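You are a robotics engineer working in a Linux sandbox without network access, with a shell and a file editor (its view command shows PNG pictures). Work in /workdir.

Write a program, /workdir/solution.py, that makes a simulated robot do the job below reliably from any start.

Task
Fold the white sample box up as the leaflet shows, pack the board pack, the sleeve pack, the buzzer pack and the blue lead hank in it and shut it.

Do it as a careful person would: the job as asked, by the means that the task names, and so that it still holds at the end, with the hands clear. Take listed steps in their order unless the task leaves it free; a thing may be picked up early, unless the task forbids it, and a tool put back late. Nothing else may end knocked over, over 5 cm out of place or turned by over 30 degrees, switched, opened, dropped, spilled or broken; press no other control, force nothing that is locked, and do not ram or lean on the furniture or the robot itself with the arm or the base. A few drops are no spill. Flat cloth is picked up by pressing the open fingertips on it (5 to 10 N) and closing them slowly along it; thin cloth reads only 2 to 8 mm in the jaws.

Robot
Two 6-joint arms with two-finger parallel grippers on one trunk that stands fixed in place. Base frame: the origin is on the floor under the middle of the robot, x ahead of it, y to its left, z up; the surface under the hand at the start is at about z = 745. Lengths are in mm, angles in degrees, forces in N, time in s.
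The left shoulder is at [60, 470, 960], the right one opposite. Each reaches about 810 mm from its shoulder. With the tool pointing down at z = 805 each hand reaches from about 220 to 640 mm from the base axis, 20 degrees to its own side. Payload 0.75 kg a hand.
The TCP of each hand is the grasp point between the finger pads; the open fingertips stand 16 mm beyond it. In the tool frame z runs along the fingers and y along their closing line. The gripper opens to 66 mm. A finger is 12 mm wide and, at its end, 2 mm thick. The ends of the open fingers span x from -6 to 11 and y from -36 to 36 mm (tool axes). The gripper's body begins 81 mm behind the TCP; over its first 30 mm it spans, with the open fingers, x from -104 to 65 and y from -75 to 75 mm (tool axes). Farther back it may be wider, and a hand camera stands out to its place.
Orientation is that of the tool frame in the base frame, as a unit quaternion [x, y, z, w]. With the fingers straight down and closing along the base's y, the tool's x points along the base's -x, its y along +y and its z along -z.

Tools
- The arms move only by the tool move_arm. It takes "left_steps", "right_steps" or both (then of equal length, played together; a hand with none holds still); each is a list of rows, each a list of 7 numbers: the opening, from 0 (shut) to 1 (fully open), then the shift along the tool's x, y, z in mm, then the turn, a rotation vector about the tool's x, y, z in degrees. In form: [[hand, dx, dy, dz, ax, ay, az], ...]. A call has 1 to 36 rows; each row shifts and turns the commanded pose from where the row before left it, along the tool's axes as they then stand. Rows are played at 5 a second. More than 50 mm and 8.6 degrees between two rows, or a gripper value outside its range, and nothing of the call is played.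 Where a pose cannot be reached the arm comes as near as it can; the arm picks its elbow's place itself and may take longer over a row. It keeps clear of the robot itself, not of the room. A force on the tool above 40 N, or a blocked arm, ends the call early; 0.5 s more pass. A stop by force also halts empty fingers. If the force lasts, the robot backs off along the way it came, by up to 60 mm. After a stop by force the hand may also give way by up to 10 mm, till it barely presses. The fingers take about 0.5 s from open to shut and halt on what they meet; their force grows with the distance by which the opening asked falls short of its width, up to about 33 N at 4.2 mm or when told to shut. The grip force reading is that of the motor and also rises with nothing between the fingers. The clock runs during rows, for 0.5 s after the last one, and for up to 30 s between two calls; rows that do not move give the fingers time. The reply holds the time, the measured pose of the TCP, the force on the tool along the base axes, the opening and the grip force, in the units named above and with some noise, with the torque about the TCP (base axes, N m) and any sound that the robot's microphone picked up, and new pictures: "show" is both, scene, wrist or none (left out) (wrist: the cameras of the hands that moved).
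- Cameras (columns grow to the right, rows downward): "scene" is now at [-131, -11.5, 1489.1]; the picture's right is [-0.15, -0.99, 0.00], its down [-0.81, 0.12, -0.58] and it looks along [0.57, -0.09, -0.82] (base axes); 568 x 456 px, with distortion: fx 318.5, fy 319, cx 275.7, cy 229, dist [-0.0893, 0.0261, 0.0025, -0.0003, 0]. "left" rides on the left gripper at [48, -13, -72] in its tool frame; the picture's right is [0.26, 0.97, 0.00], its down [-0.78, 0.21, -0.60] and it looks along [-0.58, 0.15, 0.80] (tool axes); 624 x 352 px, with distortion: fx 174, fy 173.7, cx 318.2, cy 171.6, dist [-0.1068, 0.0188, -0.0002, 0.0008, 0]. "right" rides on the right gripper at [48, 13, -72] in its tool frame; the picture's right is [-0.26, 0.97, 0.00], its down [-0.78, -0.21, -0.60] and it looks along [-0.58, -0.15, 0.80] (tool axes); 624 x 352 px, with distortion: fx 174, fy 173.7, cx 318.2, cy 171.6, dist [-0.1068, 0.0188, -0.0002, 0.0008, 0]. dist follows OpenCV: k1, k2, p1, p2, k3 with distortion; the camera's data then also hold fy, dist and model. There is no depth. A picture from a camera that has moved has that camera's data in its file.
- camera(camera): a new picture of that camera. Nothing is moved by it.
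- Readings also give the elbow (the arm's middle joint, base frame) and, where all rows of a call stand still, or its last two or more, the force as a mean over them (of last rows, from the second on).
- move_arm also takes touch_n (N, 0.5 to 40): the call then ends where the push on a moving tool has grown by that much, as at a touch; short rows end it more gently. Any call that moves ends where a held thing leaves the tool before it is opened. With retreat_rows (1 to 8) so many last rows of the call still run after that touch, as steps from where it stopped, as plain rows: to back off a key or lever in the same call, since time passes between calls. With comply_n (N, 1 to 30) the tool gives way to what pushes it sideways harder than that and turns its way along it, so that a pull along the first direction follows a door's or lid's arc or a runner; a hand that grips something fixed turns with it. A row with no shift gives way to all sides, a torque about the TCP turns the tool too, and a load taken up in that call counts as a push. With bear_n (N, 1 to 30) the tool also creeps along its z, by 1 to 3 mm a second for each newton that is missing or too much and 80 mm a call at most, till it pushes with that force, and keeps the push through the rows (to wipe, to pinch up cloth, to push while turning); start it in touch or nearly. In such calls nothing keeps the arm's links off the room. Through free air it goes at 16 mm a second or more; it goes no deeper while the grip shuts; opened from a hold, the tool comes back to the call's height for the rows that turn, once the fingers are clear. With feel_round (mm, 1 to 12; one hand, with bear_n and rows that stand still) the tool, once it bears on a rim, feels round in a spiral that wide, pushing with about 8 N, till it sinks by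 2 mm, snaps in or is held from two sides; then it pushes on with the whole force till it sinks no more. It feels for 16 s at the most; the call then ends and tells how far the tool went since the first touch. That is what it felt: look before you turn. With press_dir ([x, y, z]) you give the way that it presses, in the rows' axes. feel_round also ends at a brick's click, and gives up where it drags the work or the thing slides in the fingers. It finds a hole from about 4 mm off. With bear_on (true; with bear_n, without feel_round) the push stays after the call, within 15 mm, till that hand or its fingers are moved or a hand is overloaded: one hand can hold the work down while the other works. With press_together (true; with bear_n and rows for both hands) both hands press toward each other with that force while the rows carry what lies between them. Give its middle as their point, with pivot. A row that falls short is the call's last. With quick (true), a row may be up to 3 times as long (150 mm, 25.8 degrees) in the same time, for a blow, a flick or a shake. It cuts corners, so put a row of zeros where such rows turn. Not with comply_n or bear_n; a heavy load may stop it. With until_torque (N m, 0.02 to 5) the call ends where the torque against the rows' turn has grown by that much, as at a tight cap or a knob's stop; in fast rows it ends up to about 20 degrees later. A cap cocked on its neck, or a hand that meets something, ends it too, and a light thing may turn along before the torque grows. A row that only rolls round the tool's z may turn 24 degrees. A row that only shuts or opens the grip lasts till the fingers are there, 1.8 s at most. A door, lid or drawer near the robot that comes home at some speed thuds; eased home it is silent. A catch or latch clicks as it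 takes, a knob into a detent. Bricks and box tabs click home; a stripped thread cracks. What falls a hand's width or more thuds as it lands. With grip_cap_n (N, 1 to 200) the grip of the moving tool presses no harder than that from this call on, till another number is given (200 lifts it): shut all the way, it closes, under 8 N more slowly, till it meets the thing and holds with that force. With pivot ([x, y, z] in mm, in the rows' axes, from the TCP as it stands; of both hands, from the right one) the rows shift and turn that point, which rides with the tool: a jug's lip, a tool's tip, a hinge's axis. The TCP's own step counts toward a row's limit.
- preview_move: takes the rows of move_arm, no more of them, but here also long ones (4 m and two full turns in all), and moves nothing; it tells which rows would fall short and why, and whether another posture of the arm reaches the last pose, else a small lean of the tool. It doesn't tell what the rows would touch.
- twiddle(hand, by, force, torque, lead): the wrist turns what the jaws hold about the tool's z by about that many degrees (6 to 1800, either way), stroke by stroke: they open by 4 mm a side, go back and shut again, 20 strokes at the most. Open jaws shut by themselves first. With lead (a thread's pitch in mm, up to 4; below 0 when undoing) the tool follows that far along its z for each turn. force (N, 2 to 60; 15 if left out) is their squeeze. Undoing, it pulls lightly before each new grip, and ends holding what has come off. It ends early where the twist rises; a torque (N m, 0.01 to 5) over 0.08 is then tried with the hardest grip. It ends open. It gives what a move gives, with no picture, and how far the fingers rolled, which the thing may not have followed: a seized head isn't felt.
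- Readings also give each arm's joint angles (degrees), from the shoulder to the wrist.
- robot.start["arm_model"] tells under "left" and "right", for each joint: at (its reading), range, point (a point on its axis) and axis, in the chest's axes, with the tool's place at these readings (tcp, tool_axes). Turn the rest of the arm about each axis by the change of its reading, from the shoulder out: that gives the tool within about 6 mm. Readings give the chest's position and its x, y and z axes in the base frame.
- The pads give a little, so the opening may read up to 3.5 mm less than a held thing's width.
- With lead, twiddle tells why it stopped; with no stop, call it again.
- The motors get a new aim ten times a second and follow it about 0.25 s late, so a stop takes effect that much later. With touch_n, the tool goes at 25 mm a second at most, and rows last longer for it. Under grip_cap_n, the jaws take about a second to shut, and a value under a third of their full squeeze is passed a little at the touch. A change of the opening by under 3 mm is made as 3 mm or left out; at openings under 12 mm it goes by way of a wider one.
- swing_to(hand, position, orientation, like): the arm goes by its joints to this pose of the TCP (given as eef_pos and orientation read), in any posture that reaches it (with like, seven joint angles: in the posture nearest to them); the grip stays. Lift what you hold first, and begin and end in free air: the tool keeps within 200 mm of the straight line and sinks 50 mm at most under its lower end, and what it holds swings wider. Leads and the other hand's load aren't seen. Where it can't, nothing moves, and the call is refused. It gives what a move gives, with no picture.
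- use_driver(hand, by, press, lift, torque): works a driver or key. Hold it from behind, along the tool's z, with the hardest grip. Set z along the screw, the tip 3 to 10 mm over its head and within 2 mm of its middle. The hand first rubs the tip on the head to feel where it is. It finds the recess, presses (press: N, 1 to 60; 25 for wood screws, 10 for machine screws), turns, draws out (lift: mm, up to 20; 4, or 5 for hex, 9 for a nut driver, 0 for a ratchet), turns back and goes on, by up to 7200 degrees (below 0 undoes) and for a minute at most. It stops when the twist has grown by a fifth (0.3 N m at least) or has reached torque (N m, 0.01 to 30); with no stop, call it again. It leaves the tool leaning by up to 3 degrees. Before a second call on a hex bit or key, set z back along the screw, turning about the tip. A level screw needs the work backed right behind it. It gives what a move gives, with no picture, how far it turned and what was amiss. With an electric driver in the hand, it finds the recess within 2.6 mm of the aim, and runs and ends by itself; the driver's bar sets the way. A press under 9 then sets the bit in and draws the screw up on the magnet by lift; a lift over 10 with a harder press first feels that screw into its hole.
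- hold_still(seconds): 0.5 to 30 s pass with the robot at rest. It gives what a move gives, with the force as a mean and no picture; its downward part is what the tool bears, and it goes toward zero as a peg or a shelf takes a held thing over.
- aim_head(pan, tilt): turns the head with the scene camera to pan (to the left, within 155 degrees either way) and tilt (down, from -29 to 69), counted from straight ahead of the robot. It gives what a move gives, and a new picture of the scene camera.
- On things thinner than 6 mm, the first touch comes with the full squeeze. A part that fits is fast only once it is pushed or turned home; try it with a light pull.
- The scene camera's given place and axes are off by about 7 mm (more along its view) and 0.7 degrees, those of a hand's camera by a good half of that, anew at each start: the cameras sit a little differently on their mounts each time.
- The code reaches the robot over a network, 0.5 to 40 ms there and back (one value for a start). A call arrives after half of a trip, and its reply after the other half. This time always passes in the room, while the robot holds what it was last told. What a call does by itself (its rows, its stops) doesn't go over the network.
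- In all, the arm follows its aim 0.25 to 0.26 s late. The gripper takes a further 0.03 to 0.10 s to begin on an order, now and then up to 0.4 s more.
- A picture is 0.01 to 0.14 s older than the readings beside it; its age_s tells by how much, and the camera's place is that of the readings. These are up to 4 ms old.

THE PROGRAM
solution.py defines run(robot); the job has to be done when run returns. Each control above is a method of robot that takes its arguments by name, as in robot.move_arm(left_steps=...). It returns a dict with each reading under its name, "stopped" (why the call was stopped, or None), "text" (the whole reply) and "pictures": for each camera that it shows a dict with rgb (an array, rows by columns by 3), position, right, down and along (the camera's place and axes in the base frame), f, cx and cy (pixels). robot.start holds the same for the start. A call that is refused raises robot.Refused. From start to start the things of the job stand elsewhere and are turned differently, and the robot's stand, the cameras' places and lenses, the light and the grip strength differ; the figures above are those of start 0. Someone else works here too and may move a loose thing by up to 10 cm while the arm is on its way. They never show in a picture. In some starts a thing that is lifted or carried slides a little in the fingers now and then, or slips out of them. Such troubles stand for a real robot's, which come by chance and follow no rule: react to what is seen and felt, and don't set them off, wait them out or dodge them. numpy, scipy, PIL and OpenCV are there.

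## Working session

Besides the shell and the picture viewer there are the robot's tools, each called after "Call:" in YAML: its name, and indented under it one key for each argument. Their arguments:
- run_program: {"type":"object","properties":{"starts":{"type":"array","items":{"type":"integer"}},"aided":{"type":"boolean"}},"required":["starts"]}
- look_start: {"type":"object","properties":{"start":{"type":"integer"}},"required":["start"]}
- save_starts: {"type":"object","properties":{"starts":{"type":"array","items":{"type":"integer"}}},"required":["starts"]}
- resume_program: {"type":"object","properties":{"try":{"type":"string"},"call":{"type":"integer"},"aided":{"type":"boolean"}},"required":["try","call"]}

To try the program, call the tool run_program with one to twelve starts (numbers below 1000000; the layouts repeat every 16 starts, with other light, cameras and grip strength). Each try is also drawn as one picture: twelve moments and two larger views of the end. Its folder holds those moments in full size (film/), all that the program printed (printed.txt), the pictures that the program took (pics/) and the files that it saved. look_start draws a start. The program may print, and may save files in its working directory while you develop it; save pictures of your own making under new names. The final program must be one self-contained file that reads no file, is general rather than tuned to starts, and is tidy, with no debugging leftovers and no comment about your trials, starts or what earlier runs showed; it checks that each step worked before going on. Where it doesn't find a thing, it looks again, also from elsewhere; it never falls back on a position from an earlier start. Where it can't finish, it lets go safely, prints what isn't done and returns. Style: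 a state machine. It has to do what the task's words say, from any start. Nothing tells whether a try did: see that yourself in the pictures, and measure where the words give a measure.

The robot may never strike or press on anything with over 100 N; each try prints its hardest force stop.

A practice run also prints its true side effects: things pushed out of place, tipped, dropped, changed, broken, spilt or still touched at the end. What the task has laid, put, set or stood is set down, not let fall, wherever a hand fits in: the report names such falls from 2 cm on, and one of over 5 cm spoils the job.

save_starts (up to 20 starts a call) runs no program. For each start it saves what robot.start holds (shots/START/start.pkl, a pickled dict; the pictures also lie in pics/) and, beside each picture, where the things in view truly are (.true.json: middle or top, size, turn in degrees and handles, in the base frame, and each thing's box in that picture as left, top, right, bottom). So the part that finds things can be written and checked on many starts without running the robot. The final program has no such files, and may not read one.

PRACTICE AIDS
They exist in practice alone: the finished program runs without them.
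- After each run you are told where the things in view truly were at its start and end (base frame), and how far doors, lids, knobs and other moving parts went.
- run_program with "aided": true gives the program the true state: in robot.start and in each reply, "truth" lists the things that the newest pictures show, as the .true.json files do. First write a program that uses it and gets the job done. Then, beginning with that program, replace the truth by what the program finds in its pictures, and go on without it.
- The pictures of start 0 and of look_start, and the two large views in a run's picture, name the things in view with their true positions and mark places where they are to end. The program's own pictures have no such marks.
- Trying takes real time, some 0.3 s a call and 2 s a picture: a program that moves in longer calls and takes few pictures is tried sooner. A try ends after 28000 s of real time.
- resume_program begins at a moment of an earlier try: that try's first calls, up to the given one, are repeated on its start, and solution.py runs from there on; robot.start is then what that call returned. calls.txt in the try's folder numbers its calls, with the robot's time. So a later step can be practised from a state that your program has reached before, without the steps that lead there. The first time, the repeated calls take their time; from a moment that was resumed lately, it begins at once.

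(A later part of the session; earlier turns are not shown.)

```bash
cd /workdir && cat src/b_model.py
```

```text
# ---------------------------------------------------------------- the box

CARD = 3.0


def both_halves(half):
    half = np.array(half, float)
    return np.r_[half, half[::-1] * [-1, 1]]


def make_panels():
    """name: (parent, point of the crease, its axis, outline), on the flat blank.

    The blank's origin is the middle of its floor, its x points to the right side, its y to the lid.
    """
    panels = {
        'floor': (None, None, None, both_halves([(86.5, -79), (86.5, 79)])),
        'front': ('floor', (0, -79), -EX, both_halves([(86.7, -130.2), (86.7, -79)])),
        'top': ('front', (0, -130.2), -EX, both_halves([(84.2, -136.9), (84.2, -130.2)])),
        'inner': ('top', (0, -136.9), -EX, both_halves(
            [(30, -187.5), (31, -190.5), (64, -190.5), (65, -187.5), (81.5, -187.5), (84.2, -136.9)])),
        'back': ('floor', (0, 79), EX, both_halves([(86.7, 79), (86.7, 130.2)])),
        'lid': ('back', (0, 130.2), EX, both_halves([(82, 130.2), (82, 278.2)])),
        'flap': ('lid', (0, 278.2), EX, both_halves([(77, 278.2), (66, 320.4)])),
    }
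    side = np.array([(86.5, -75.8), (138, -75.8), (138, 75.8), (86.5, 75.8)])
    wing = np.array([(82, 136.3), (91, 138.3), (99, 143.4), (107, 152), (116, 165.5), (125, 183), (125, 254.8),
                     (82, 271.5)])
    for s, name in ((1, 'right'), (-1, 'left')):
        panels[name + ' side'] = ('floor', (86.5 * s, 0), -s * EY, (side * [s, 1])[::s])
        for e, end, far in ((1, 'back', 134.3), (-1, 'front', 136.6)):
            ear = np.array([(90, 75.8), (136, 75.8), (136, far - 20.3), (126, far), (90, far)])
            panels[f'{name} {end} ear'] = (name + ' side', (0, 75.8 * e), e * EX, (ear * [s, e])[::s * e])
        panels[name + ' wing'] = ('lid', (82 * s, 0), -s * EY, (wing * [s, 1])[::s])
    return panels


PANELS = make_panels()
CREASES = [name for name in PANELS if name != 'floor']


def outline_points(step=4.0):
    """Points along all panels' outlines: panel number, place, and the way the outline runs there."""
    rows = []
    for k, panel in enumerate(PANELS.values()):
        for a, b in zip(panel[3], np.roll(panel[3], -1, 0)):
            n = max(1, int(norm(b - a) / step))
            rows += [(k, *(a + (b - a) * (i + 0.5) / n), *unit(b - a), norm(b - a)) for i in range(n)]
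    rows = np.array(rows)
    zero = np.zeros(len(rows))
    return rows[:, 0].astype(int), np.c_[rows[:, 1:3], zero], np.c_[rows[:, 3:5], zero], rows[:, 5] > 6


RIM_PANEL, RIM, RIM_WAY, RIM_LONG = outline_points()


def panel_frames(place, angles):
    """For each panel the (R, t) that takes its middle plane from the flat blank into the base frame."""
    R = turn(V(place[4], place[5], 0)) @ rz(place[2])
    frames = {'floor': (R, V(place[0], place[1], TABLE + CARD / 2 + place[3]))}
    for name, angle in zip(CREASES, angles):
        parent, point, axis, _ = PANELS[name]
        R, t = frames[parent]
        Q, c = turn(axis * angle), V(*point, 0)
        frames[name] = (R @ Q, t + R @ (c - Q @ c))
    return frames


# ---------------------------------------------------------------- pictures

class View:
    """A picture, with the camera's pose as the robot reads it."""

    def __init__(self, name, picture, q=None):
        self.name, self.q = name, q
        self.rgb = np.asarray(picture['rgb'])
        self.height, self.width = self.rgb.shape[:2]
        self.place = V(*picture['position'])
        u, _, vt = np.linalg.svd(np.c_[picture['right'], picture['down'], picture['along']])
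        self.axes = u @ vt
        self.focal = V(picture['f'], picture.get('fy', picture['f']))
        self.centre = V(picture['cx'], picture['cy'])
        self.dist = V(*picture.get('dist', np.zeros(5)))
        smooth = cv2.GaussianBlur(self.rgb.astype(np.float32), (0, 0), 0.7)
        flat = smooth.reshape(-1, 3)
        blue = flat[:, 2]
        self.image = smooth / np.maximum(np.median(flat[blue >= np.percentile(blue, 98)], 0), 1)

    def project(self, pose, points):
        c = (points - pose[0]) @ pose[1]
        z = np.maximum(c[..., 2], 0.3 * np.hypot(c[..., 0], c[..., 1]) + 1e-6)
        x, y = c[..., 0] / z, c[..., 1] / z
        k1, k2, p1, p2, k3 = self.dist
        r2 = x * x + y * y
        g = 1 + r2 * (k1 + r2 * (k2 + r2 * k3))
        u = x * g + 2 * p1 * x * y + p2 * (r2 + 2 * x * x)
        v = y * g + p1 * (r2 + 2 * y * y) + 2 * p2 * x * y
        return np.stack([u, v], -1) * self.focal + self.centre

    def holds(self, uv, margin=3):
        return ((uv[..., 0] > margin) & (uv[..., 0] < self.width - 1 - margin)
                & (uv[..., 1] > margin) & (uv[..., 1] < self.height - 1 - margin))

    def colours(self, uv):
        return np.stack([map_coordinates(self.image[..., k], [uv[..., 1], uv[..., 0]], order=1, mode='nearest')
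                         for k in range(3)], -1)


def brownness(c):
    return (c[..., 0] - c[..., 2]) / (c[..., 0] + c[..., 2] + 0.03)


# ---------------------------------------------------------------- what is known of arms, cameras and box

class Belief:
    """A Gaussian over the joints' reading errors, the cameras' mounts, the box's place and its creases.

    It is refined by fitting the box's outline to pictures.
    """

    def __init__(self):
        spreads = {'box': [30, 30, rad(10), 0.3, 1e-4, 1e-4], 'creases': [1e-4] * len(CREASES),
                   'scene mount': [6] * 3 + [rad(0.7)] * 3, 'scene glare': [0.3],
                   'jitter': [0.4] * 3 + [rad(0.1)] * 3}
        for hand in SIDE:
            spreads[hand + ' joints'] = rad([1, 0.6, 0.6, 3, 1.5, 2])
            spreads[hand + ' mount'] = [3.5] * 3 + [rad(0.35)] * 3
            spreads[hand + ' glare'] = [0.3]
        self.at, n = {}, 0
        for key, s in spreads.items():
            self.at[key] = np.arange(n, n + len(s))
            n += len(s)
        self.spreads = spreads
        self.x = np.zeros(n)
        self.cov = np.diag(np.concatenate(list(spreads.values())) ** 2)

    def __getitem__(self, key):
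        return self.x[self.at[key]]

    def suppose(self, index, value, spread):
        """Forget some entries and start them anew."""
        self.x[index] = value
        self.cov[index, :] = self.cov[:, index] = 0
        self.cov[index, index] = np.square(spread)

    def crease(self, name):
        return self.at['creases'][CREASES.index(name)]

    def angle(self, name):
        return deg(self.x[self.crease(name)])

    def frames(self, x=None):
        x = self.x if x is None else x
        return panel_frames(x[self.at['box']], x[self.at['creases']])

    def camera(self, view, x=None):
        """Where a view's camera truly was."""
        x = self.x if x is None else x
        p, R = view.place, view.axes
        if view.q is not None:
            p0, R0 = forward(view.name, view.q)
            p1, R1 = forward(view.name, view.q + x[self.at[view.name + ' joints']])
            p, R = p1 + R1 @ R0.T @ (p - p0), R1 @ R0.T @ R
        m = x[self.at[view.name + ' mount']] + x[self.at['jitter']]
        return p + R @ m[:3], R @ turn(m[3:])

    def rim(self, x, faces, pick=slice(None), along=0.0):
        R, t = map(np.array, zip(*self.frames(x).values()))
        k = RIM_PANEL[pick]
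        local = RIM[pick] + RIM_WAY[pick] * along + faces[k, None] * EZ * CARD / 2
        return np.einsum('nij,nj->ni', R[k], local) + t[k]

    def contour(self, view, x):
        """The outline points that lie on the box's silhouette, their pixels and outward normals."""
        pose = self.camera(view, x)
        faces = V(*[np.sign(R[:, 2] @ (pose[0] - t)) for R, t in self.frames(x).values()])
        points = self.rim(x, faces)
        uv = view.project(pose, points)
        way = view.project(pose, self.rim(x, faces, along=0.5)) - uv
        normal = np.c_[-way[:, 1], way[:, 0]] * faces[RIM_PANEL, None] / (norm(way, axis=1)[:, None] + 1e-9)
        mask = np.zeros((view.height, view.width), np.uint8)
        for k in range(len(PANELS)):
            cv2.fillPoly(mask, [np.round(uv[RIM_PANEL == k].clip(-3000, 3000) * 8).astype(np.int32)], 1, shift=3)
        mask = cv2.morphologyEx(mask, cv2.MORPH_CLOSE, np.ones((5, 5), np.uint8))
        d = points - pose[0]
        keep = RIM_LONG & view.holds(uv) & (d @ pose[1][:, 2] > 0.42 * norm(d, axis=1))
        for out in (2.5, 5):
            probe = np.round(uv + out * normal).astype(int).clip(0, [view.width - 1, view.height - 1])
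            keep &= mask[probe[:, 1], probe[:, 0]] == 0
        pick = np.flatnonzero(keep)
        return faces, pick, uv[pick], normal[pick]

    def slopes(self, view, x, free, faces, pick, normal):
        """How far each contour point moves along its normal with each free entry."""
        def pixels(y):
            return (view.project(self.camera(view, y), self.rim(y, faces, pick)) * normal).sum(1) \
                + y[self.at[view.name + ' glare'][0]]
        base, J = pixels(x), np.zeros((len(pick), len(x)))
        for i in free:
            y = x.copy()
            y[i] += 1e-4
            J[:, i] = (pixels(y) - base) / 1e-4
        return J

    @staticmethod
    def find_edges(view, uv, normal, reach):
        """Along each normal, how far off the step from card to table lies, and whether there is one."""
        s = np.arange(-reach - 3.5, reach + 3.6, 0.5)
        c = view.colours(uv[:, None] + s[None, :, None] * normal[:, None])
        white, brown = c[..., 2] - 0.45 * c[..., 0], brownness(c)
        step = white[:, 5:-9] - white[:, 9:-5]
        inside, outside = slice(0, -14), slice(14, None)
        fits = ((brown[:, outside] > 0.14) & (brown[:, outside] - brown[:, inside] > 0.1)
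                & (np.abs(brown[:, inside]) < 0.16) & (c[:, inside, 1] > 0.33))
        score = step * fits / (1 + (s[7:-7] / (reach + 1)) ** 2)
        i, k = np.arange(len(uv)), score.argmax(1).clip(1, step.shape[1] - 2)
        a, b, d = step[i, k - 1], step[i, k], step[i, k + 1]
        found = (score[i, k] > 0.04) & (b >= a) & (b >= d)
        return s[k + 7] + 0.25 * (a - d) / np.minimum(a - 2 * b + d, -1e-9), found

    def fit(self, view, start=None, reaches=(16, 16, 8, 8, 4, 4, 2.5, 2.5)):
        """The belief after a view: (mean, covariance, contour points that fit, contour points in all)."""
        x = self.x.copy() if start is None else start.copy()
        cov, good, pick = self.cov, 0, []
        keys = ['box', 'creases', 'jitter'] + [k for k in self.at if k.startswith(view.name)]
        free = [i for k in keys for i in self.at[k] if self.cov[i, i] > 1e-7]
        prior = np.linalg.inv(self.cov)
        for reach in reaches:
            faces, pick, uv, normal = self.contour(view, x)
            if len(pick) < 5:
                break
            off, found = self.find_edges(view, uv, normal, reach)
            off = off - x[self.at[view.name + ' glare'][0]]
            J = self.slopes(view, x, free, faces, pick, normal)
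            scale, dx = max(0.5, reach / 5), np.zeros(len(x))
            for _ in range(5):
                w = found / (1 + ((off - J @ dx) / scale) ** 2) ** (2 if reach < 5 else 1) / (2 * scale) ** 2
                cov = np.linalg.inv(prior + J.T @ (J * w[:, None]))
                dx = cov @ (J.T @ (w * off) + prior @ (self.x - x))
            x = x + dx
            good = int((found & (np.abs(off - J @ dx) < 1)).sum())
        return x, cov, good, len(pick)

    def adopt(self, fit):
        self.x, self.cov = fit[0].copy(), (fit[1] + fit[1].T) / 2
        self.suppose(self.at['jitter'], 0, self.spreads['jitter'])
```

```bash
cd /workdir && cat src/c_motion.py
```

```text
# ---------------------------------------------------------------- moving the soft arms

TCP, TIP, JAW = V(0, 0, 0), V(0, 0, 16), 66.0
SAG = rad([0, .114, .101, .124, .327, 0])           # per N m of weight
PLAY = rad([.156, .467, .183, .136, .203, .167])    # by which friction holds a joint back
PLAY_LOADED = rad([0, .08, .069, .175, .021, 0])    # more of it, per N m of load
STIFFNESS = V(70, 265, 227, 78, 37, 10)             # N m / rad

READY = rad([45, 20, 80, 0, 70, 0])

Way = namedtuple('Way', 'point axes opening push', defaults=(None,) * 4)
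Step = namedtuple('Step', 'q opening push tip')


class Arm:
    """An arm's state, and the rows that take it along a way in spite of its sag and friction."""

    def __init__(self, hand, belief, reply):
        self.hand, self.belief = hand, belief
        self.read(reply)
        self.goal = Step(self.q, JAW, np.zeros(3), TCP)
        self.lean, self.command, self.doubt = np.zeros(6), self.aim(self.goal, 0), 1.0

    def read(self, reply):
        self.q = read_joints(reply, self.hand)
        self.opening = reply[self.hand + '_opening']

    def pose(self, q=None):
        return forward(self.hand, (self.q if q is None else q) + self.belief[self.hand + ' joints'])

    def where(self, tip=TIP):
        p, R = self.pose()
        return p + R @ tip

    def lag(self):
        """From where the working point is to where it should be."""
        p, R = self.pose(self.goal.q)
        return p + R @ self.goal.tip - self.where(self.goal.tip)

    def solve(self, point, axes, tip=TIP, near=None):
        """The joint readings that put `tip` at a point, or None."""
        error = self.belief[self.hand + ' joints']
        q = inverse(self.hand, point - axes @ tip, axes, (self.goal.q if near is None else near) + error)
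        return None if q is None or (q - error < LOW).any() or (q - error > HIGH).any() else q - error

    def eased(self, point, axes, tip=TIP):
        """The axes, leant away from the shoulder as little as brings the point within easy reach."""
        across = unit(np.cross(point - shoulder(self.hand), EZ))
        for lean in rad(np.arange(0, 80, 3)):
            R = turn(across * lean) @ axes
            q = self.solve(point, R, tip, READY)
            if q is not None and q[2] > rad(30) and q[1] < rad(65):
                return R
        raise Trouble(f'the {self.hand} arm does not reach {np.round(point)}')

    def give(self, step):
        """How far the joints yield under a step's push."""
        p, R, points, axes = chain(self.hand, step.q)
        return np.cross(axes, p + R @ step.tip - points) @ step.push * 1e-3 / STIFFNESS

    def aim(self, step, lean):
        """The pose to command so that the arm comes to rest at a step, pushing as it says."""
        p, R, points, axes = chain(self.hand, step.q)
        weight = np.zeros(6)
        for mass, centre, n in ((1.0, (points[0] + points[2]) / 2, 2), (0.9, (points[2] + points[3]) / 2, 4),
                                (0.9, points[3] + R[:, 2] * 90, 6)):
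            weight[:n] += 9.81e-3 * mass * (np.cross(centre - points[:n], -EZ) * axes[:n]).sum(1)
        give = self.give(step)
        friction = PLAY + PLAY_LOADED * np.abs(weight - give * STIFFNESS)
        return forward(self.hand, step.q - SAG * weight + friction * lean + give)

    def rows(self, steps):
        rows = []
        for step in steps:
            self.lean = np.clip(self.lean + (step.q - self.goal.q + 0.4 * self.give(step)) / rad(0.06), -1, 1)
            self.goal = step
            (p0, R0), (p1, R1) = self.command, self.aim(step, self.lean)
            shift, twist = R0.T @ (p1 - p0), rotvec(R0.T @ R1)
            k = min(1, 49.5 / (norm(shift) + 1e-9), rad(8.5) / (norm(twist) + 1e-9))
            rows.append(np.r_[step.opening / JAW, k * shift, deg(k * twist)].tolist())
            self.command = p0 + R0 @ shift * k, R0 @ turn(twist * k)
        return rows

    def learn(self, gain):
        """At rest in free air: infer from where the arm is what command it is following."""
        (p0, R0), (p1, R1) = self.command, self.aim(self.goal._replace(q=self.q), self.lean)
        self.command = p0 + gain * (p1 - p0), R0 @ turn(gain * rotvec(R0.T @ R1))

    def line(self, ways, tip=TIP, pace=20.0, swing=5.0, start=None):
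        """Steps along straight lines through the ways; what a way leaves out stays as it was."""
        last, steps = start or self.goal, []
        p, R = self.pose(last.q)
        p = p + R @ tip
        for way in ways:
            point = p if way.point is None else way.point
            axes = R if way.axes is None else way.axes
            opening = last.opening if way.opening is None else way.opening
            push = last.push if way.push is None else way.push * np.ones(3)
            twist, before = rotvec(R.T @ axes), last.push
            n = int(max(1, np.ceil(norm(point - p) / pace - 0.01), np.ceil(deg(norm(twist)) / swing - 0.01)))
            for k in np.arange(1, n + 1) / n:
                q = self.solve(p + (point - p) * k, R @ turn(twist * k), tip, last.q)
                if q is None or np.abs(q - last.q).max() > rad(40):
                    raise Trouble(f'the {self.hand} arm does not reach {np.round(point)}')
                last = Step(q, opening, before + (push - before) * k, tip)
                steps.append(last)
            p, R = point, axes
        return steps

    def swing(self, q, opening=None, start=None, floor=TABLE):
        """Steps straight through joint space, raised wherever the fingertips would pass under `floor`."""
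        last = start or self.goal
        opening = last.opening if opening is None else opening
        poses = [self.pose(last.q + (q - last.q) * k) for k in np.linspace(0, 1, 13)]
        need = [max(norm(b[0] - a[0]) / 36, deg(norm(rotvec(a[1].T @ b[1]))) / 7.2) for a, b in zip(poses, poses[1:])]
        n = int(max(1, np.ceil(12 * max(need)), np.ceil(np.abs(q - last.q).max() / rad(10))))
        floor = min(floor, *[(p + R @ TIP)[2] for p, R in (poses[0], poses[-1])])
        steps = []
        for k in np.arange(1, n + 1) / n:
            between = last.q + (q - last.q) * k
            p, R = self.pose(between)
            raised = self.solve(p + EZ * max(0, floor - (p + R @ TIP)[2]), R, TCP, between)
            steps.append(Step(between if raised is None else raised, opening, np.zeros(3), TIP))
        return steps


class Rig:
    """Both arms and the cameras."""

    def __init__(self, robot):
        self.robot, self.belief = robot, Belief()
        self.arms = {hand: Arm(hand, self.belief, robot.start) for hand in SIDE}
        self.left, self.right = self.arms.values()
        self.heard = ''

    def play(self, plans, free=False, **options):
        """Play steps, given for one arm or both; `free` says that they end touching nothing."""
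        n = max(map(len, plans.values()))
        plans = {arm: steps + steps[-1:] * (n - len(steps)) for arm, steps in plans.items()}
        for i in range(0, n, 36):
            reply = self.robot.move_arm(**{arm.hand + '_steps': arm.rows(steps[i:i + 36])
                                           for arm, steps in plans.items()}, **options)
            for arm in self.arms.values():
                arm.read(reply)
            self.heard += str(reply.get('heard') or '')
            short = [key for key in reply if 'out of reach' in key]
            if reply['stopped'] or short:
                for arm in plans:
                    arm.goal = arm.goal._replace(q=arm.q, push=np.zeros(3))
                    arm.learn(1)
                    arm.doubt = 1.0
                raise Trouble(f'a move ended early: {reply["stopped"] or reply[short[0]]}')
        for arm in plans if free else ():
            arm.learn(arm.doubt)
            arm.doubt = max(0.3, arm.doubt / (1 + arm.doubt))

    def move(self, arm, *ways, tip=TIP, pace=20.0, swing=5.0, **options):
        self.play({arm: arm.line(ways, tip, pace, swing)}, **options)

    def look(self, name):
        picture = self.robot.camera(camera=name)['pictures'][name]
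        return View(name, picture, self.arms[name].q if name in self.arms else None)
```

```bash
cd /workdir && cat dev/ops.py
```

```text
from h import *
def hold(S,a,X,Y,z,y,F=15,opening=40,height=110):
    S.travel(a,S.W(X,Y,14),S.T(z,y=y),opening=opening,height=height)
    S.move(a,Way(S.W(X,Y,5)),Way(push=V(0,0,-F)),pace=4)
def lift(S,a,h=25):
    p=a.where(); S.move(a,Way(p,push=0),Way(p+EZ*h),pace=10)
def slide(S,a,x,y,yaw,F=8):
    """a presses on the box"""
    b=S.belief['box'].copy(); p,R=a.pose(a.goal.q); p=p+R@TIP; Q=rz(rad(yaw)-b[2]); to=V(x,y,0)+Q@(p-V(b[0],b[1],0))
    S.move(a,Way(push=V(0,0,-F)+.35*F*unit(to-p)),Way(to,Q@R),Way(push=V(0,0,-F)),pace=10,swing=3); S.rep(a,'slid')
    if isinstance(S,Dry): S.belief.x[S.belief.at['box'][:3]]=x,y,rad(yaw)
    S.look('scene'); S.sync()
def duo(S,a,st,o,**k):
    """the other hand counters the level part of the push"""
    g=o.goal; S.play({a:st,o:[g._replace(push=V(*(-.5*s.push[:2]),g.push[2])) for s in st]},**k)
def side(S,s,over=132,al=.25,be=.3,Y=10,wait=20):
    L,R=(S.left,S.right)[::s]; W=S.W; M=S.M
    A=S.T((-s*al,-s*be,-1),y=(-s,0,0)); FT=V(-6,-33,16)
    S.travel(L,W(s*147,Y,12),A,tip=FT,opening=66)
    S.move(L,Way(W(s*146,Y,0)),Way(push=V(0,0,-4)),tip=FT,pace=4); S.rep(L,'down'); z0=S.B(L.where(FT))[2]
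    P=lambda a,r=51.5,d=0: W(s*(86.5+r*np.cos(a)+d*np.sin(a)),Y,z0+r*np.sin(a)-d*np.cos(a))
    F=lambda a,N,T: M@V(-s*(N*np.cos(a)+T*np.sin(a)),0,T*np.cos(a)-N*np.sin(a))
    duo(S,L,L.line([Way(W(s*146,Y,z0),push=V(0,0,-1)),Way(P(0)),Way(push=F(0,3,-1)),Way(push=F(0,6,-1))],FT,pace=4),R); S.rep(L,'edge')
    duo(S,L,L.line([Way(P(a),push=F(a,6,min(1,a*4))) for a in rad(np.arange(2,29,4.3))],FT),R); S.rep(L,'lift')
    duo(S,L,L.line([Way(P(rad(25),56),push=0),Way(W(s*146,Y,14)),Way(W(s*145,Y,z0+3))],FT,pace=6),R); S.rep(L,'let')
    FT=FT-V(0,0,9)
    st=L.line([Way(P(rad(12)))],FT,pace=4)
    st+=L.line([Way(P(a),push=F(a,3*np.cos(a),1)) for a in rad(np.arange(15,51,7))],FT,start=st[-1])
    FT=FT+V(0,0,9)
    st+=L.line([Way(P(rad(70),38,1.5),push=F(rad(70),0,1.5))],FT,pace=5,start=st[-1])
    FT=V(-6,-15,16)
    st+=L.line([Way(P(rad(70),38,1.5),opening=30)],FT,pace=10,start=st[-1])
    st+=L.line([Way(P(a,38,1.5),push=F(a,0,2)) for a in rad(np.linspace(80,over,7))],FT,start=st[-1])
    duo(S,L,st,R); S.rep(L,'over')
    S.robot.hold_still(seconds=wait); S.rep(L,'held')
    duo(S,L,L.line([Way(P(a,38,1.5),push=0) for a in rad(np.linspace(over,68,6))]+[Way(W(s*108,Y,75))],FT),R); S.rep(L,'free')
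    S.set(**{'rs' if s>0 else 'ls':80})
def ear(S,s,e,over=147,wait=12):
    L=S.left; W=S.W; name=('l','r')[s>0]+('f','b')[e>0]+'e'
    def ways(flip,angles):
        out=[]
        for a in rad(angles):
            d=S.M@V(-s*np.sin(a),e*np.cos(a),0); out.append(Way(W(86.5*s,75.8*e,28)+d*(32 if flip<0 else 43),tool(-EZ,x=flip*d)))
        return out
    for flip in (-1,1):
        try:
            w=ways(flip,np.linspace(0,over,20)); st=L.line(w,start=L.goal._replace(q=S.best(L,w[0].point,w[0].axes)),swing=8); break
        except Trouble: pass
    else: raise Trouble('no flip')
    w0=ways(flip,[-8])[0]; S.travel(L,w0.point,w0.axes,opening=56,height=75)
    S.move(L,Way(opening=0),Way(),Way(),Way(),*w,swing=8)
    S.robot.hold_still(seconds=wait); S.rep(L,name+' held'); S.set(**{name:85})
    S.move(L,*ways(flip,np.linspace(over,88,9)),Way(opening=20),Way(),Way(),Way(ways(flip,[88])[0].point+EZ*45),swing=8); S.sync()

class Pinch:
    def __init__(s,S,a,c,u,r,be=0.,flip=1):
        s.S,s.a,s.r,s.flip=S,a,r,flip; s.c=S.W(*c,3); s.u=S.M@V(*u,0); s.ax=np.cross(s.u,EZ)
        away=s.ax*np.sign(s.ax@(s.c-shoulder(a.hand)))
        s.R0=tool(-EZ+be*away,y=flip*s.u); s.cx=-6*np.sign(s.R0[2,0]) if be>.05 else 0
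    def tip(s,w): return V(s.cx,-s.flip*w/2,16)
    def R(s,phi): return turn(s.ax*rad(phi))@s.R0
    def steps(s,rows,pace=5):
        """rows: d,z,phi,w,asked opening,down force[,inward force]"""
        st=[]
        for d,z,phi,w,o,F,*H in rows:
            st+=s.a.line([Way(s.c-s.u*d+EZ*(z+2*np.sin(rad(max(0,phi)))),s.R(phi),o,V(0,0,-F)-s.u*sum(H))],s.tip(w),pace=pace,swing=6.5,start=st[-1] if st else None)
        return st
    def go(s,rows,msg,pace=5,**k): s.S.play({s.a:s.steps(rows,pace)},**k); s.S.rep(s.a,msg)
    def w(s,d,phi,h=0): return d*np.cos(rad(phi))+np.sqrt(s.r**2-min(s.r,d*np.sin(rad(phi))+h)**2)
    def d(s,w,phi,h=0): return min(np.arange(-8,30,.2),key=lambda d:abs(s.w(d,phi,h)-w))
    def rebase(s,d):
        p=s.a.where(s.tip(s.a.opening)); e=p+s.u*d-s.c; e[2]=0; s.c=s.c+e; return e
def fold(S,a,c,u,r,be,flip,N=11,F=17,over=137,wait=25,end=82,D=2,strokes=3):
    H=2
    def again(phi,h,d2,F):
        w=a.opening; d=P.d(w,phi,h); P.rebase(d); print('d',d)
        return [(d,1,phi,w+2,w+3,0),(d,5,phi,w+3,w+3,0),(min(d,d2-3),6,phi,66,66,0),(d2-3,6,-2,66,66,0),(d2,5,-2,66,66,0),(d2,0,-2,66,66,0),(d2,0,-2,66,66,F)]
    for k in range(5):
        P=Pinch(S,a,c,u,r,be,flip); d=66-r-4
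        S.travel(a,P.c-P.u*d+EZ*12,P.R(-2.6),tip=P.tip(66),opening=66,height=70 if k==0 else 12)
        P.go([(d,0,-2.6,66,66,0),(d,0,-2.6,66,66,F)]+[(d+x,0,-2.6,62,r-3,F,H) for x in (0,1,1,1,1,1,1)],'squeeze',pace=4,grip_cap_n=N)
        d=P.d(a.opening,0); P.rebase(d); ph=(-2,-1.2,0,2,5,9,13,17,21)
        P.go([(d+D*(i+1)/len(ph),0,p,P.w(d,p),r-3,F,H) for i,p in enumerate(ph)],'one')
        if a.opening<r-1.5 and not isinstance(S,Dry):
            P.go([(d,2,21,r,r,0),(d,14,10,66,66,0)],'failed'); S.sync(); continue
        h=r*np.sin(rad(7)); d=66-r-3
        P.go(again(21,0,d,F)+[(d+x,0,-2,P.w(d,0,h),r-3,F,H) for x in (0,1,1,1,1,1)],'squeeze',pace=8,grip_cap_n=8)
        d=P.d(a.opening,0,h); P.rebase(d); ph=np.linspace(1,52,11)
        P.go([(d+D*(i+1)/len(ph),0,p,P.w(d,p,h),r-10,F,H) for i,p in enumerate(ph)],'two',pace=8)
        if a.opening>r-8 or isinstance(S,Dry): break
        P.go([(d,3,52,r,r,0),(d,14,10,66,66,0)],'failed'); S.sync()
    d=10
    P.go(again(52,h,d,7),'back',pace=8)
    P.go([(2+(d-2)*w/66,0,0,w,w-3,7) for w in np.linspace(60,3,10)]+[(2,0,0,3,0,7)]*2,'close',pace=8,grip_cap_n=25)
    P.rebase(2)
    P.go([(2,0,over-90,3,0,7)],'over')
    S.robot.hold_still(seconds=wait); S.rep(a,'held')
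    e=end-90
    P.go([(2,0,e,3,0,4),(6,3,e,20,20,0),(6,3,e,20,20,0),(6,65,0,30,30,0)],'free',pace=15,grip_cap_n=200); S.look('scene'); S.sync()

def carry(S,a,x,y,yaw):
    """a grips the box"""
    b=S.belief['box'].copy(); p,R=a.pose(a.goal.q); p=p+R@TIP; Q=rz(rad(yaw)-b[2]); to=V(x,y,0)+Q@(p-V(b[0],b[1],0))
    S.move(a,Way(to,Q@R),pace=12,swing=3,show='scene'); S.rep(a,'carried')
    if isinstance(S,Dry): S.belief.x[S.belief.at['box'][:3]]=x,y,rad(yaw)
    S.sync()
def path(a,rows,pace=10,swing=5):
    st=[]
    for p,R,o,F,tip in rows: st+=a.line([Way(p,R,o,F)],tip,pace,swing,st[-1] if st else None)
    return st

def overfold(S,s,over=153,wait=22,flip=None,be=.1):
    L=S.left; W=S.W; r=36; flip=flip or s
    P=lambda a:W(s*(86.5+r*np.cos(rad(a))+1.5*np.sin(rad(a))),10,1.5+r*np.sin(rad(a))-1.5*np.cos(rad(a)))
    F=lambda a,T:S.M@V(-s*T*np.sin(rad(a)),0,T*np.cos(rad(a)))
    g=np.arcsin((S.B(P(over))[2]-3)/68)
    A=lambda g:S.T((s*np.sin(g),-be,-np.cos(g)),y=(flip*s,0,0)); tip=V(0,33*flip,16)
    S.travel(L,W(s*122,10,30),A(0),tip=tip,opening=66,height=70)
    S.move(L,Way(P(70)),*[Way(P(a),A(g*min(1,(a-70)/50)),push=F(a,a/35)) for a in range(80,131,10)],Way(P(140),push=F(140,5)),Way(P(over),push=F(160,9)),Way(push=F(165,14)),Way(),Way(),tip=tip,pace=6); S.rep(L,'over')
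    S.robot.hold_still(seconds=wait); S.rep(L,'held')
    S.move(L,*[Way(P(a),push=0) for a in range(150,79,-10)],Way(W(s*110,10,80),A(0)),tip=tip,pace=10,show='scene'); S.rep(L,'free'); S.sync()
    S.set(**{'rs' if s>0 else 'ls':90})
def front(S,X=10):
    L,R,b=S.left,S.right,S.belief; W=S.W
    p,A=L.pose(L.goal.q); p=p+A@TIP
    lean=lambda g:S.T((0,np.sin(rad(g)),-np.cos(rad(g))),x=(-1,0,0))
    S.travel(R,W(-10,-200,14),lean(40),opening=0,height=70)
    S.move(L,Way(p+EZ*30,turn(S.M@EX*rad(-5))@A),pace=8)
    S.move(R,Way(W(-10,-182,10)),pace=8); S.rep(R,'under')
    S.play({R:R.line([Way(W(-10,-170,18)),Way(W(-5,-150,30))],pace=4),L:L.line([Way(p,A)],pace=4)}); S.rep(R,'ramp')
    S.move(R,Way(W(0,-125,36)),Way(W(10,-105,40)),Way(W(10,-83,40),push=S.M@V(0,3,0)),pace=8); S.rep(R,'up')
    S.move(R,Way(W(10,-200,40),push=0),Way(W(10,-300,80))); carry(S,L,385,25,0)
def roll(S,X=10):
    L,R,b=S.left,S.right,S.belief; W=S.W
    lean=lambda g:S.T((0,np.sin(rad(g)),-np.cos(rad(g))),x=(-1,0,0))
    S.move(R,Way(W(X,-160,40)),Way(W(X,-125,30)),Way(W(X,-83,40)),pace=10); S.rep(R,'again')
    def at(th,r,g,w,F=4):
        t=rad(th); n=V(0,np.cos(t),-np.sin(t))
        return W(X,-76+r*np.sin(t),52+r*np.cos(t))-S.M@n*4.5,lean(g),w,S.M@n*F,V(0,w/2,16)
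    S.play({R:path(R,[at(0,15,40,0),at(15,30,40,0),at(35,36,30,0),at(60,36,20,20),at(75,36,12,40),at(90,36,8,50)],8)}); S.rep(R,'over')
    S.play({R:path(R,[at(105,36,4,50,5),at(120,36,0,47,6),at(135,36,0,40,7)],8)}); S.rep(R,'down')
    S.play({R:path(R,[at(150,36,0,30,5),at(165,36,0,20,2),(W(X,-75.8,17),lean(0),0,0,TIP)]+[(None,None,0,0,TIP)]*3,8)}); S.rep(R,'pinch')

def frame(S,name,pitch=0,**ang):
    b=S.belief; a=b['creases'].copy()
    for k,v in ang.items(): a[CREASES.index(k.replace('_',' '))]=rad(v)
    R,t=panel_frames(b['box'],a)[name]; Q=turn(S.M@EX*rad(pitch)); c=S.W(0,-80.5,0)
    return Q@R,c+Q@(t-c)
def on(F,p,z,x,**k): return Way(F[0]@V(*p)+F[1],F[0]@tool(V(*z),x=V(*x)),**k)
def both(S,a,wa,o,wo,**k):
    A,B=a.line(wa,**k),o.line(wo,**k); n=max(len(A),len(B))
    f=lambda L:[L[int(np.ceil((i+1)*len(L)/n))-1] for i in range(n)]
    S.play({a:f(A),o:f(B)})
def front_grip(S,pitch=0,X=0,z=20,**k): return on(frame(S,'floor',pitch),(X,-75.7,z),(.2,0,-1),(-1,0,0),**k)
def wing(S,s,back,lid,P=20,over=155,cone=20,wait=15,r=31):
    L=S.left; name=('left','right')[s>0]+'_wing'; c=rad(cone); z=V(-s*np.sin(c),-np.cos(c),0)
    w=lambda a,d=0,**k:on(frame(S,name.replace('_',' '),P,back=back,lid=lid,**{name:a}),V(s*(82+r),242,0)-z*d,z,(-s,0,0),**k)
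    S.set(bw=back,lid=lid); w0=w(0,50); S.travel(L,w0.point,w0.axes,opening=66,height=240); S.move(S.right,*[front_grip(S,p) for p in np.linspace(0,P,6)])
    S.move(L,w(0),show='wrist'); S.rep(L,'at wing')
    S.move(L,Way(opening=0),*[Way()]*5,*[w(a) for a in np.linspace(0,over,22)],swing=8,show='both'); S.rep(L,'twisted')
    S.robot.hold_still(seconds=wait); S.rep(L,'held'); S.set(**{name[0]+'w':90})
    S.move(L,*[w(a) for a in np.linspace(over,90,9)],Way(opening=30),Way(),Way(),Way(),w(90,60),swing=8,show='scene'); S.rep(L,'free'); S.move(S.right,*[front_grip(S,p) for p in np.linspace(P,0,6)])

def lidpush(S,be,la,F=0,FA=0,back=0):
    b,a=rad(be),rad(be+la); H=V(79+51.2*np.cos(b),1.5+51.2*np.sin(b)); d=V(np.cos(a),np.sin(a)); n=V(d[1],-d[0])
    A=V(79+32*np.cos(b)+1.5*np.sin(b),1.5+32*np.sin(b)-1.5*np.cos(b))
    s=min(np.arange(40,70,.25),key=lambda s:abs(norm(H+d*s+1.5*n-A)-66)); B=H+d*s+1.5*n
    g=max(rad(28),np.arctan2(A[0]-B[0],B[1]-A[1])); z=V(-np.cos(g),-np.sin(g)); c=B+33*V(np.sin(g),-np.cos(g))-z*back
    return Way(S.W(0,*c),S.T((0,*z),x=(-1,0,0)),66,S.M@V(0,*(-n*F-V(FA,0))))
def jaws(S,U,Lo,F=0,D=0,dy=0):
    U,Lo=V(*U),V(*Lo); y=unit(U-Lo); return Way(S.W(0,*(U+Lo)/2+[dy,0]),S.T((0,y[1],-y[0]),x=(-1,0,0)),min(66,norm(U-Lo)),S.M@V(0,F,-D))
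def closing(S):
    L,R,b=S.left,S.right,S.belief; W=S.W
    lean=lambda g:S.T((0,np.sin(rad(g)),-np.cos(rad(g))),x=(-1,0,0))
    S.move(R,Way(opening=30),Way(),Way(),Way(W(0,-76,75)),Way(W(0,-100,60),lean(45),0),Way(),Way(W(0,-90,38)),Way(W(0,-82,38)),pace=10); S.rep(R,'stop')
    w=lidpush(S,42,13,back=70); S.travel(L,V(*w.point[:2],TABLE+240)+S.M@V(0,60,0),w.axes,opening=66,height=240)
    S.move(L,Way(w.point+S.M@V(0,60,0)),w,lidpush(S,42,13,back=5),free=True); S.rep(L,'behind')
    S.move(L,*[lidpush(S,42+48*k,13+22*k,2*k) for k in np.linspace(0,1,12)],*[lidpush(S,90,l,3,1.5*(66-l)/31) for l in np.linspace(35,66,10)],show='scene'); S.rep(L,'66')
    S.move(R,Way(W(0,-130,42)),Way(W(0,-135,140),lean(20)),jaws(S,(-38,145),(-104,145)),jaws(S,(-38,106),(-103,95),0,1),pace=15,show='scene'); S.rep(R,'on lid')
def shut(S):
    L,R,b=S.left,S.right,S.belief; W=S.W
    A=S.T((0,-1,-1),x=(-1,0,0))
    S.move(L,Way(W(0,85,80),A,66,0),Way(W(0,100,75),A,0),Way(),Way(W(0,90,46)),Way(W(0,80,46)),pace=8,show='scene'); S.rep(L,'backstop')
    S.move(R,*[jaws(S,U,Lo,F,.5) for U,Lo,F in (((-35,106),(-92,95),0),((-33,106),(-82,92),0),((-30,106),(-74,88),.5),((-28,106),(-66,84),1),((-28,106),(-62,81),1.5))],pace=4,show='scene'); S.rep(R,'push')
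    for U,Lo in (((-31,96),(-63,71)),((-34,84),(-66,59))):
        S.move(R,jaws(S,U,Lo,1.5,1),pace=4,show='scene'); S.rep(R,'down')
    S.move(R,jaws(S,(-36,76),(-76,60),0,1.5),jaws(S,(-40,70),(-86,64),0,2),jaws(S,(-42,54),(-88,60),0,6),pace=4,show='both'); S.rep(R,'home')
    S.robot.hold_still(seconds=25); S.rep(R,'held')
    S.move(L,Way(W(0,140,70)),pace=10,show='scene'); S.rep(L,'left off')
    S.move(R,Way(push=0),Way(W(0,-100,120)),Way(W(0,-170,120)),pace=10,show='both'); S.rep(R,'off')
    S.robot.hold_still(seconds=30); S.look('scene'); S.rep(R,'end')
```

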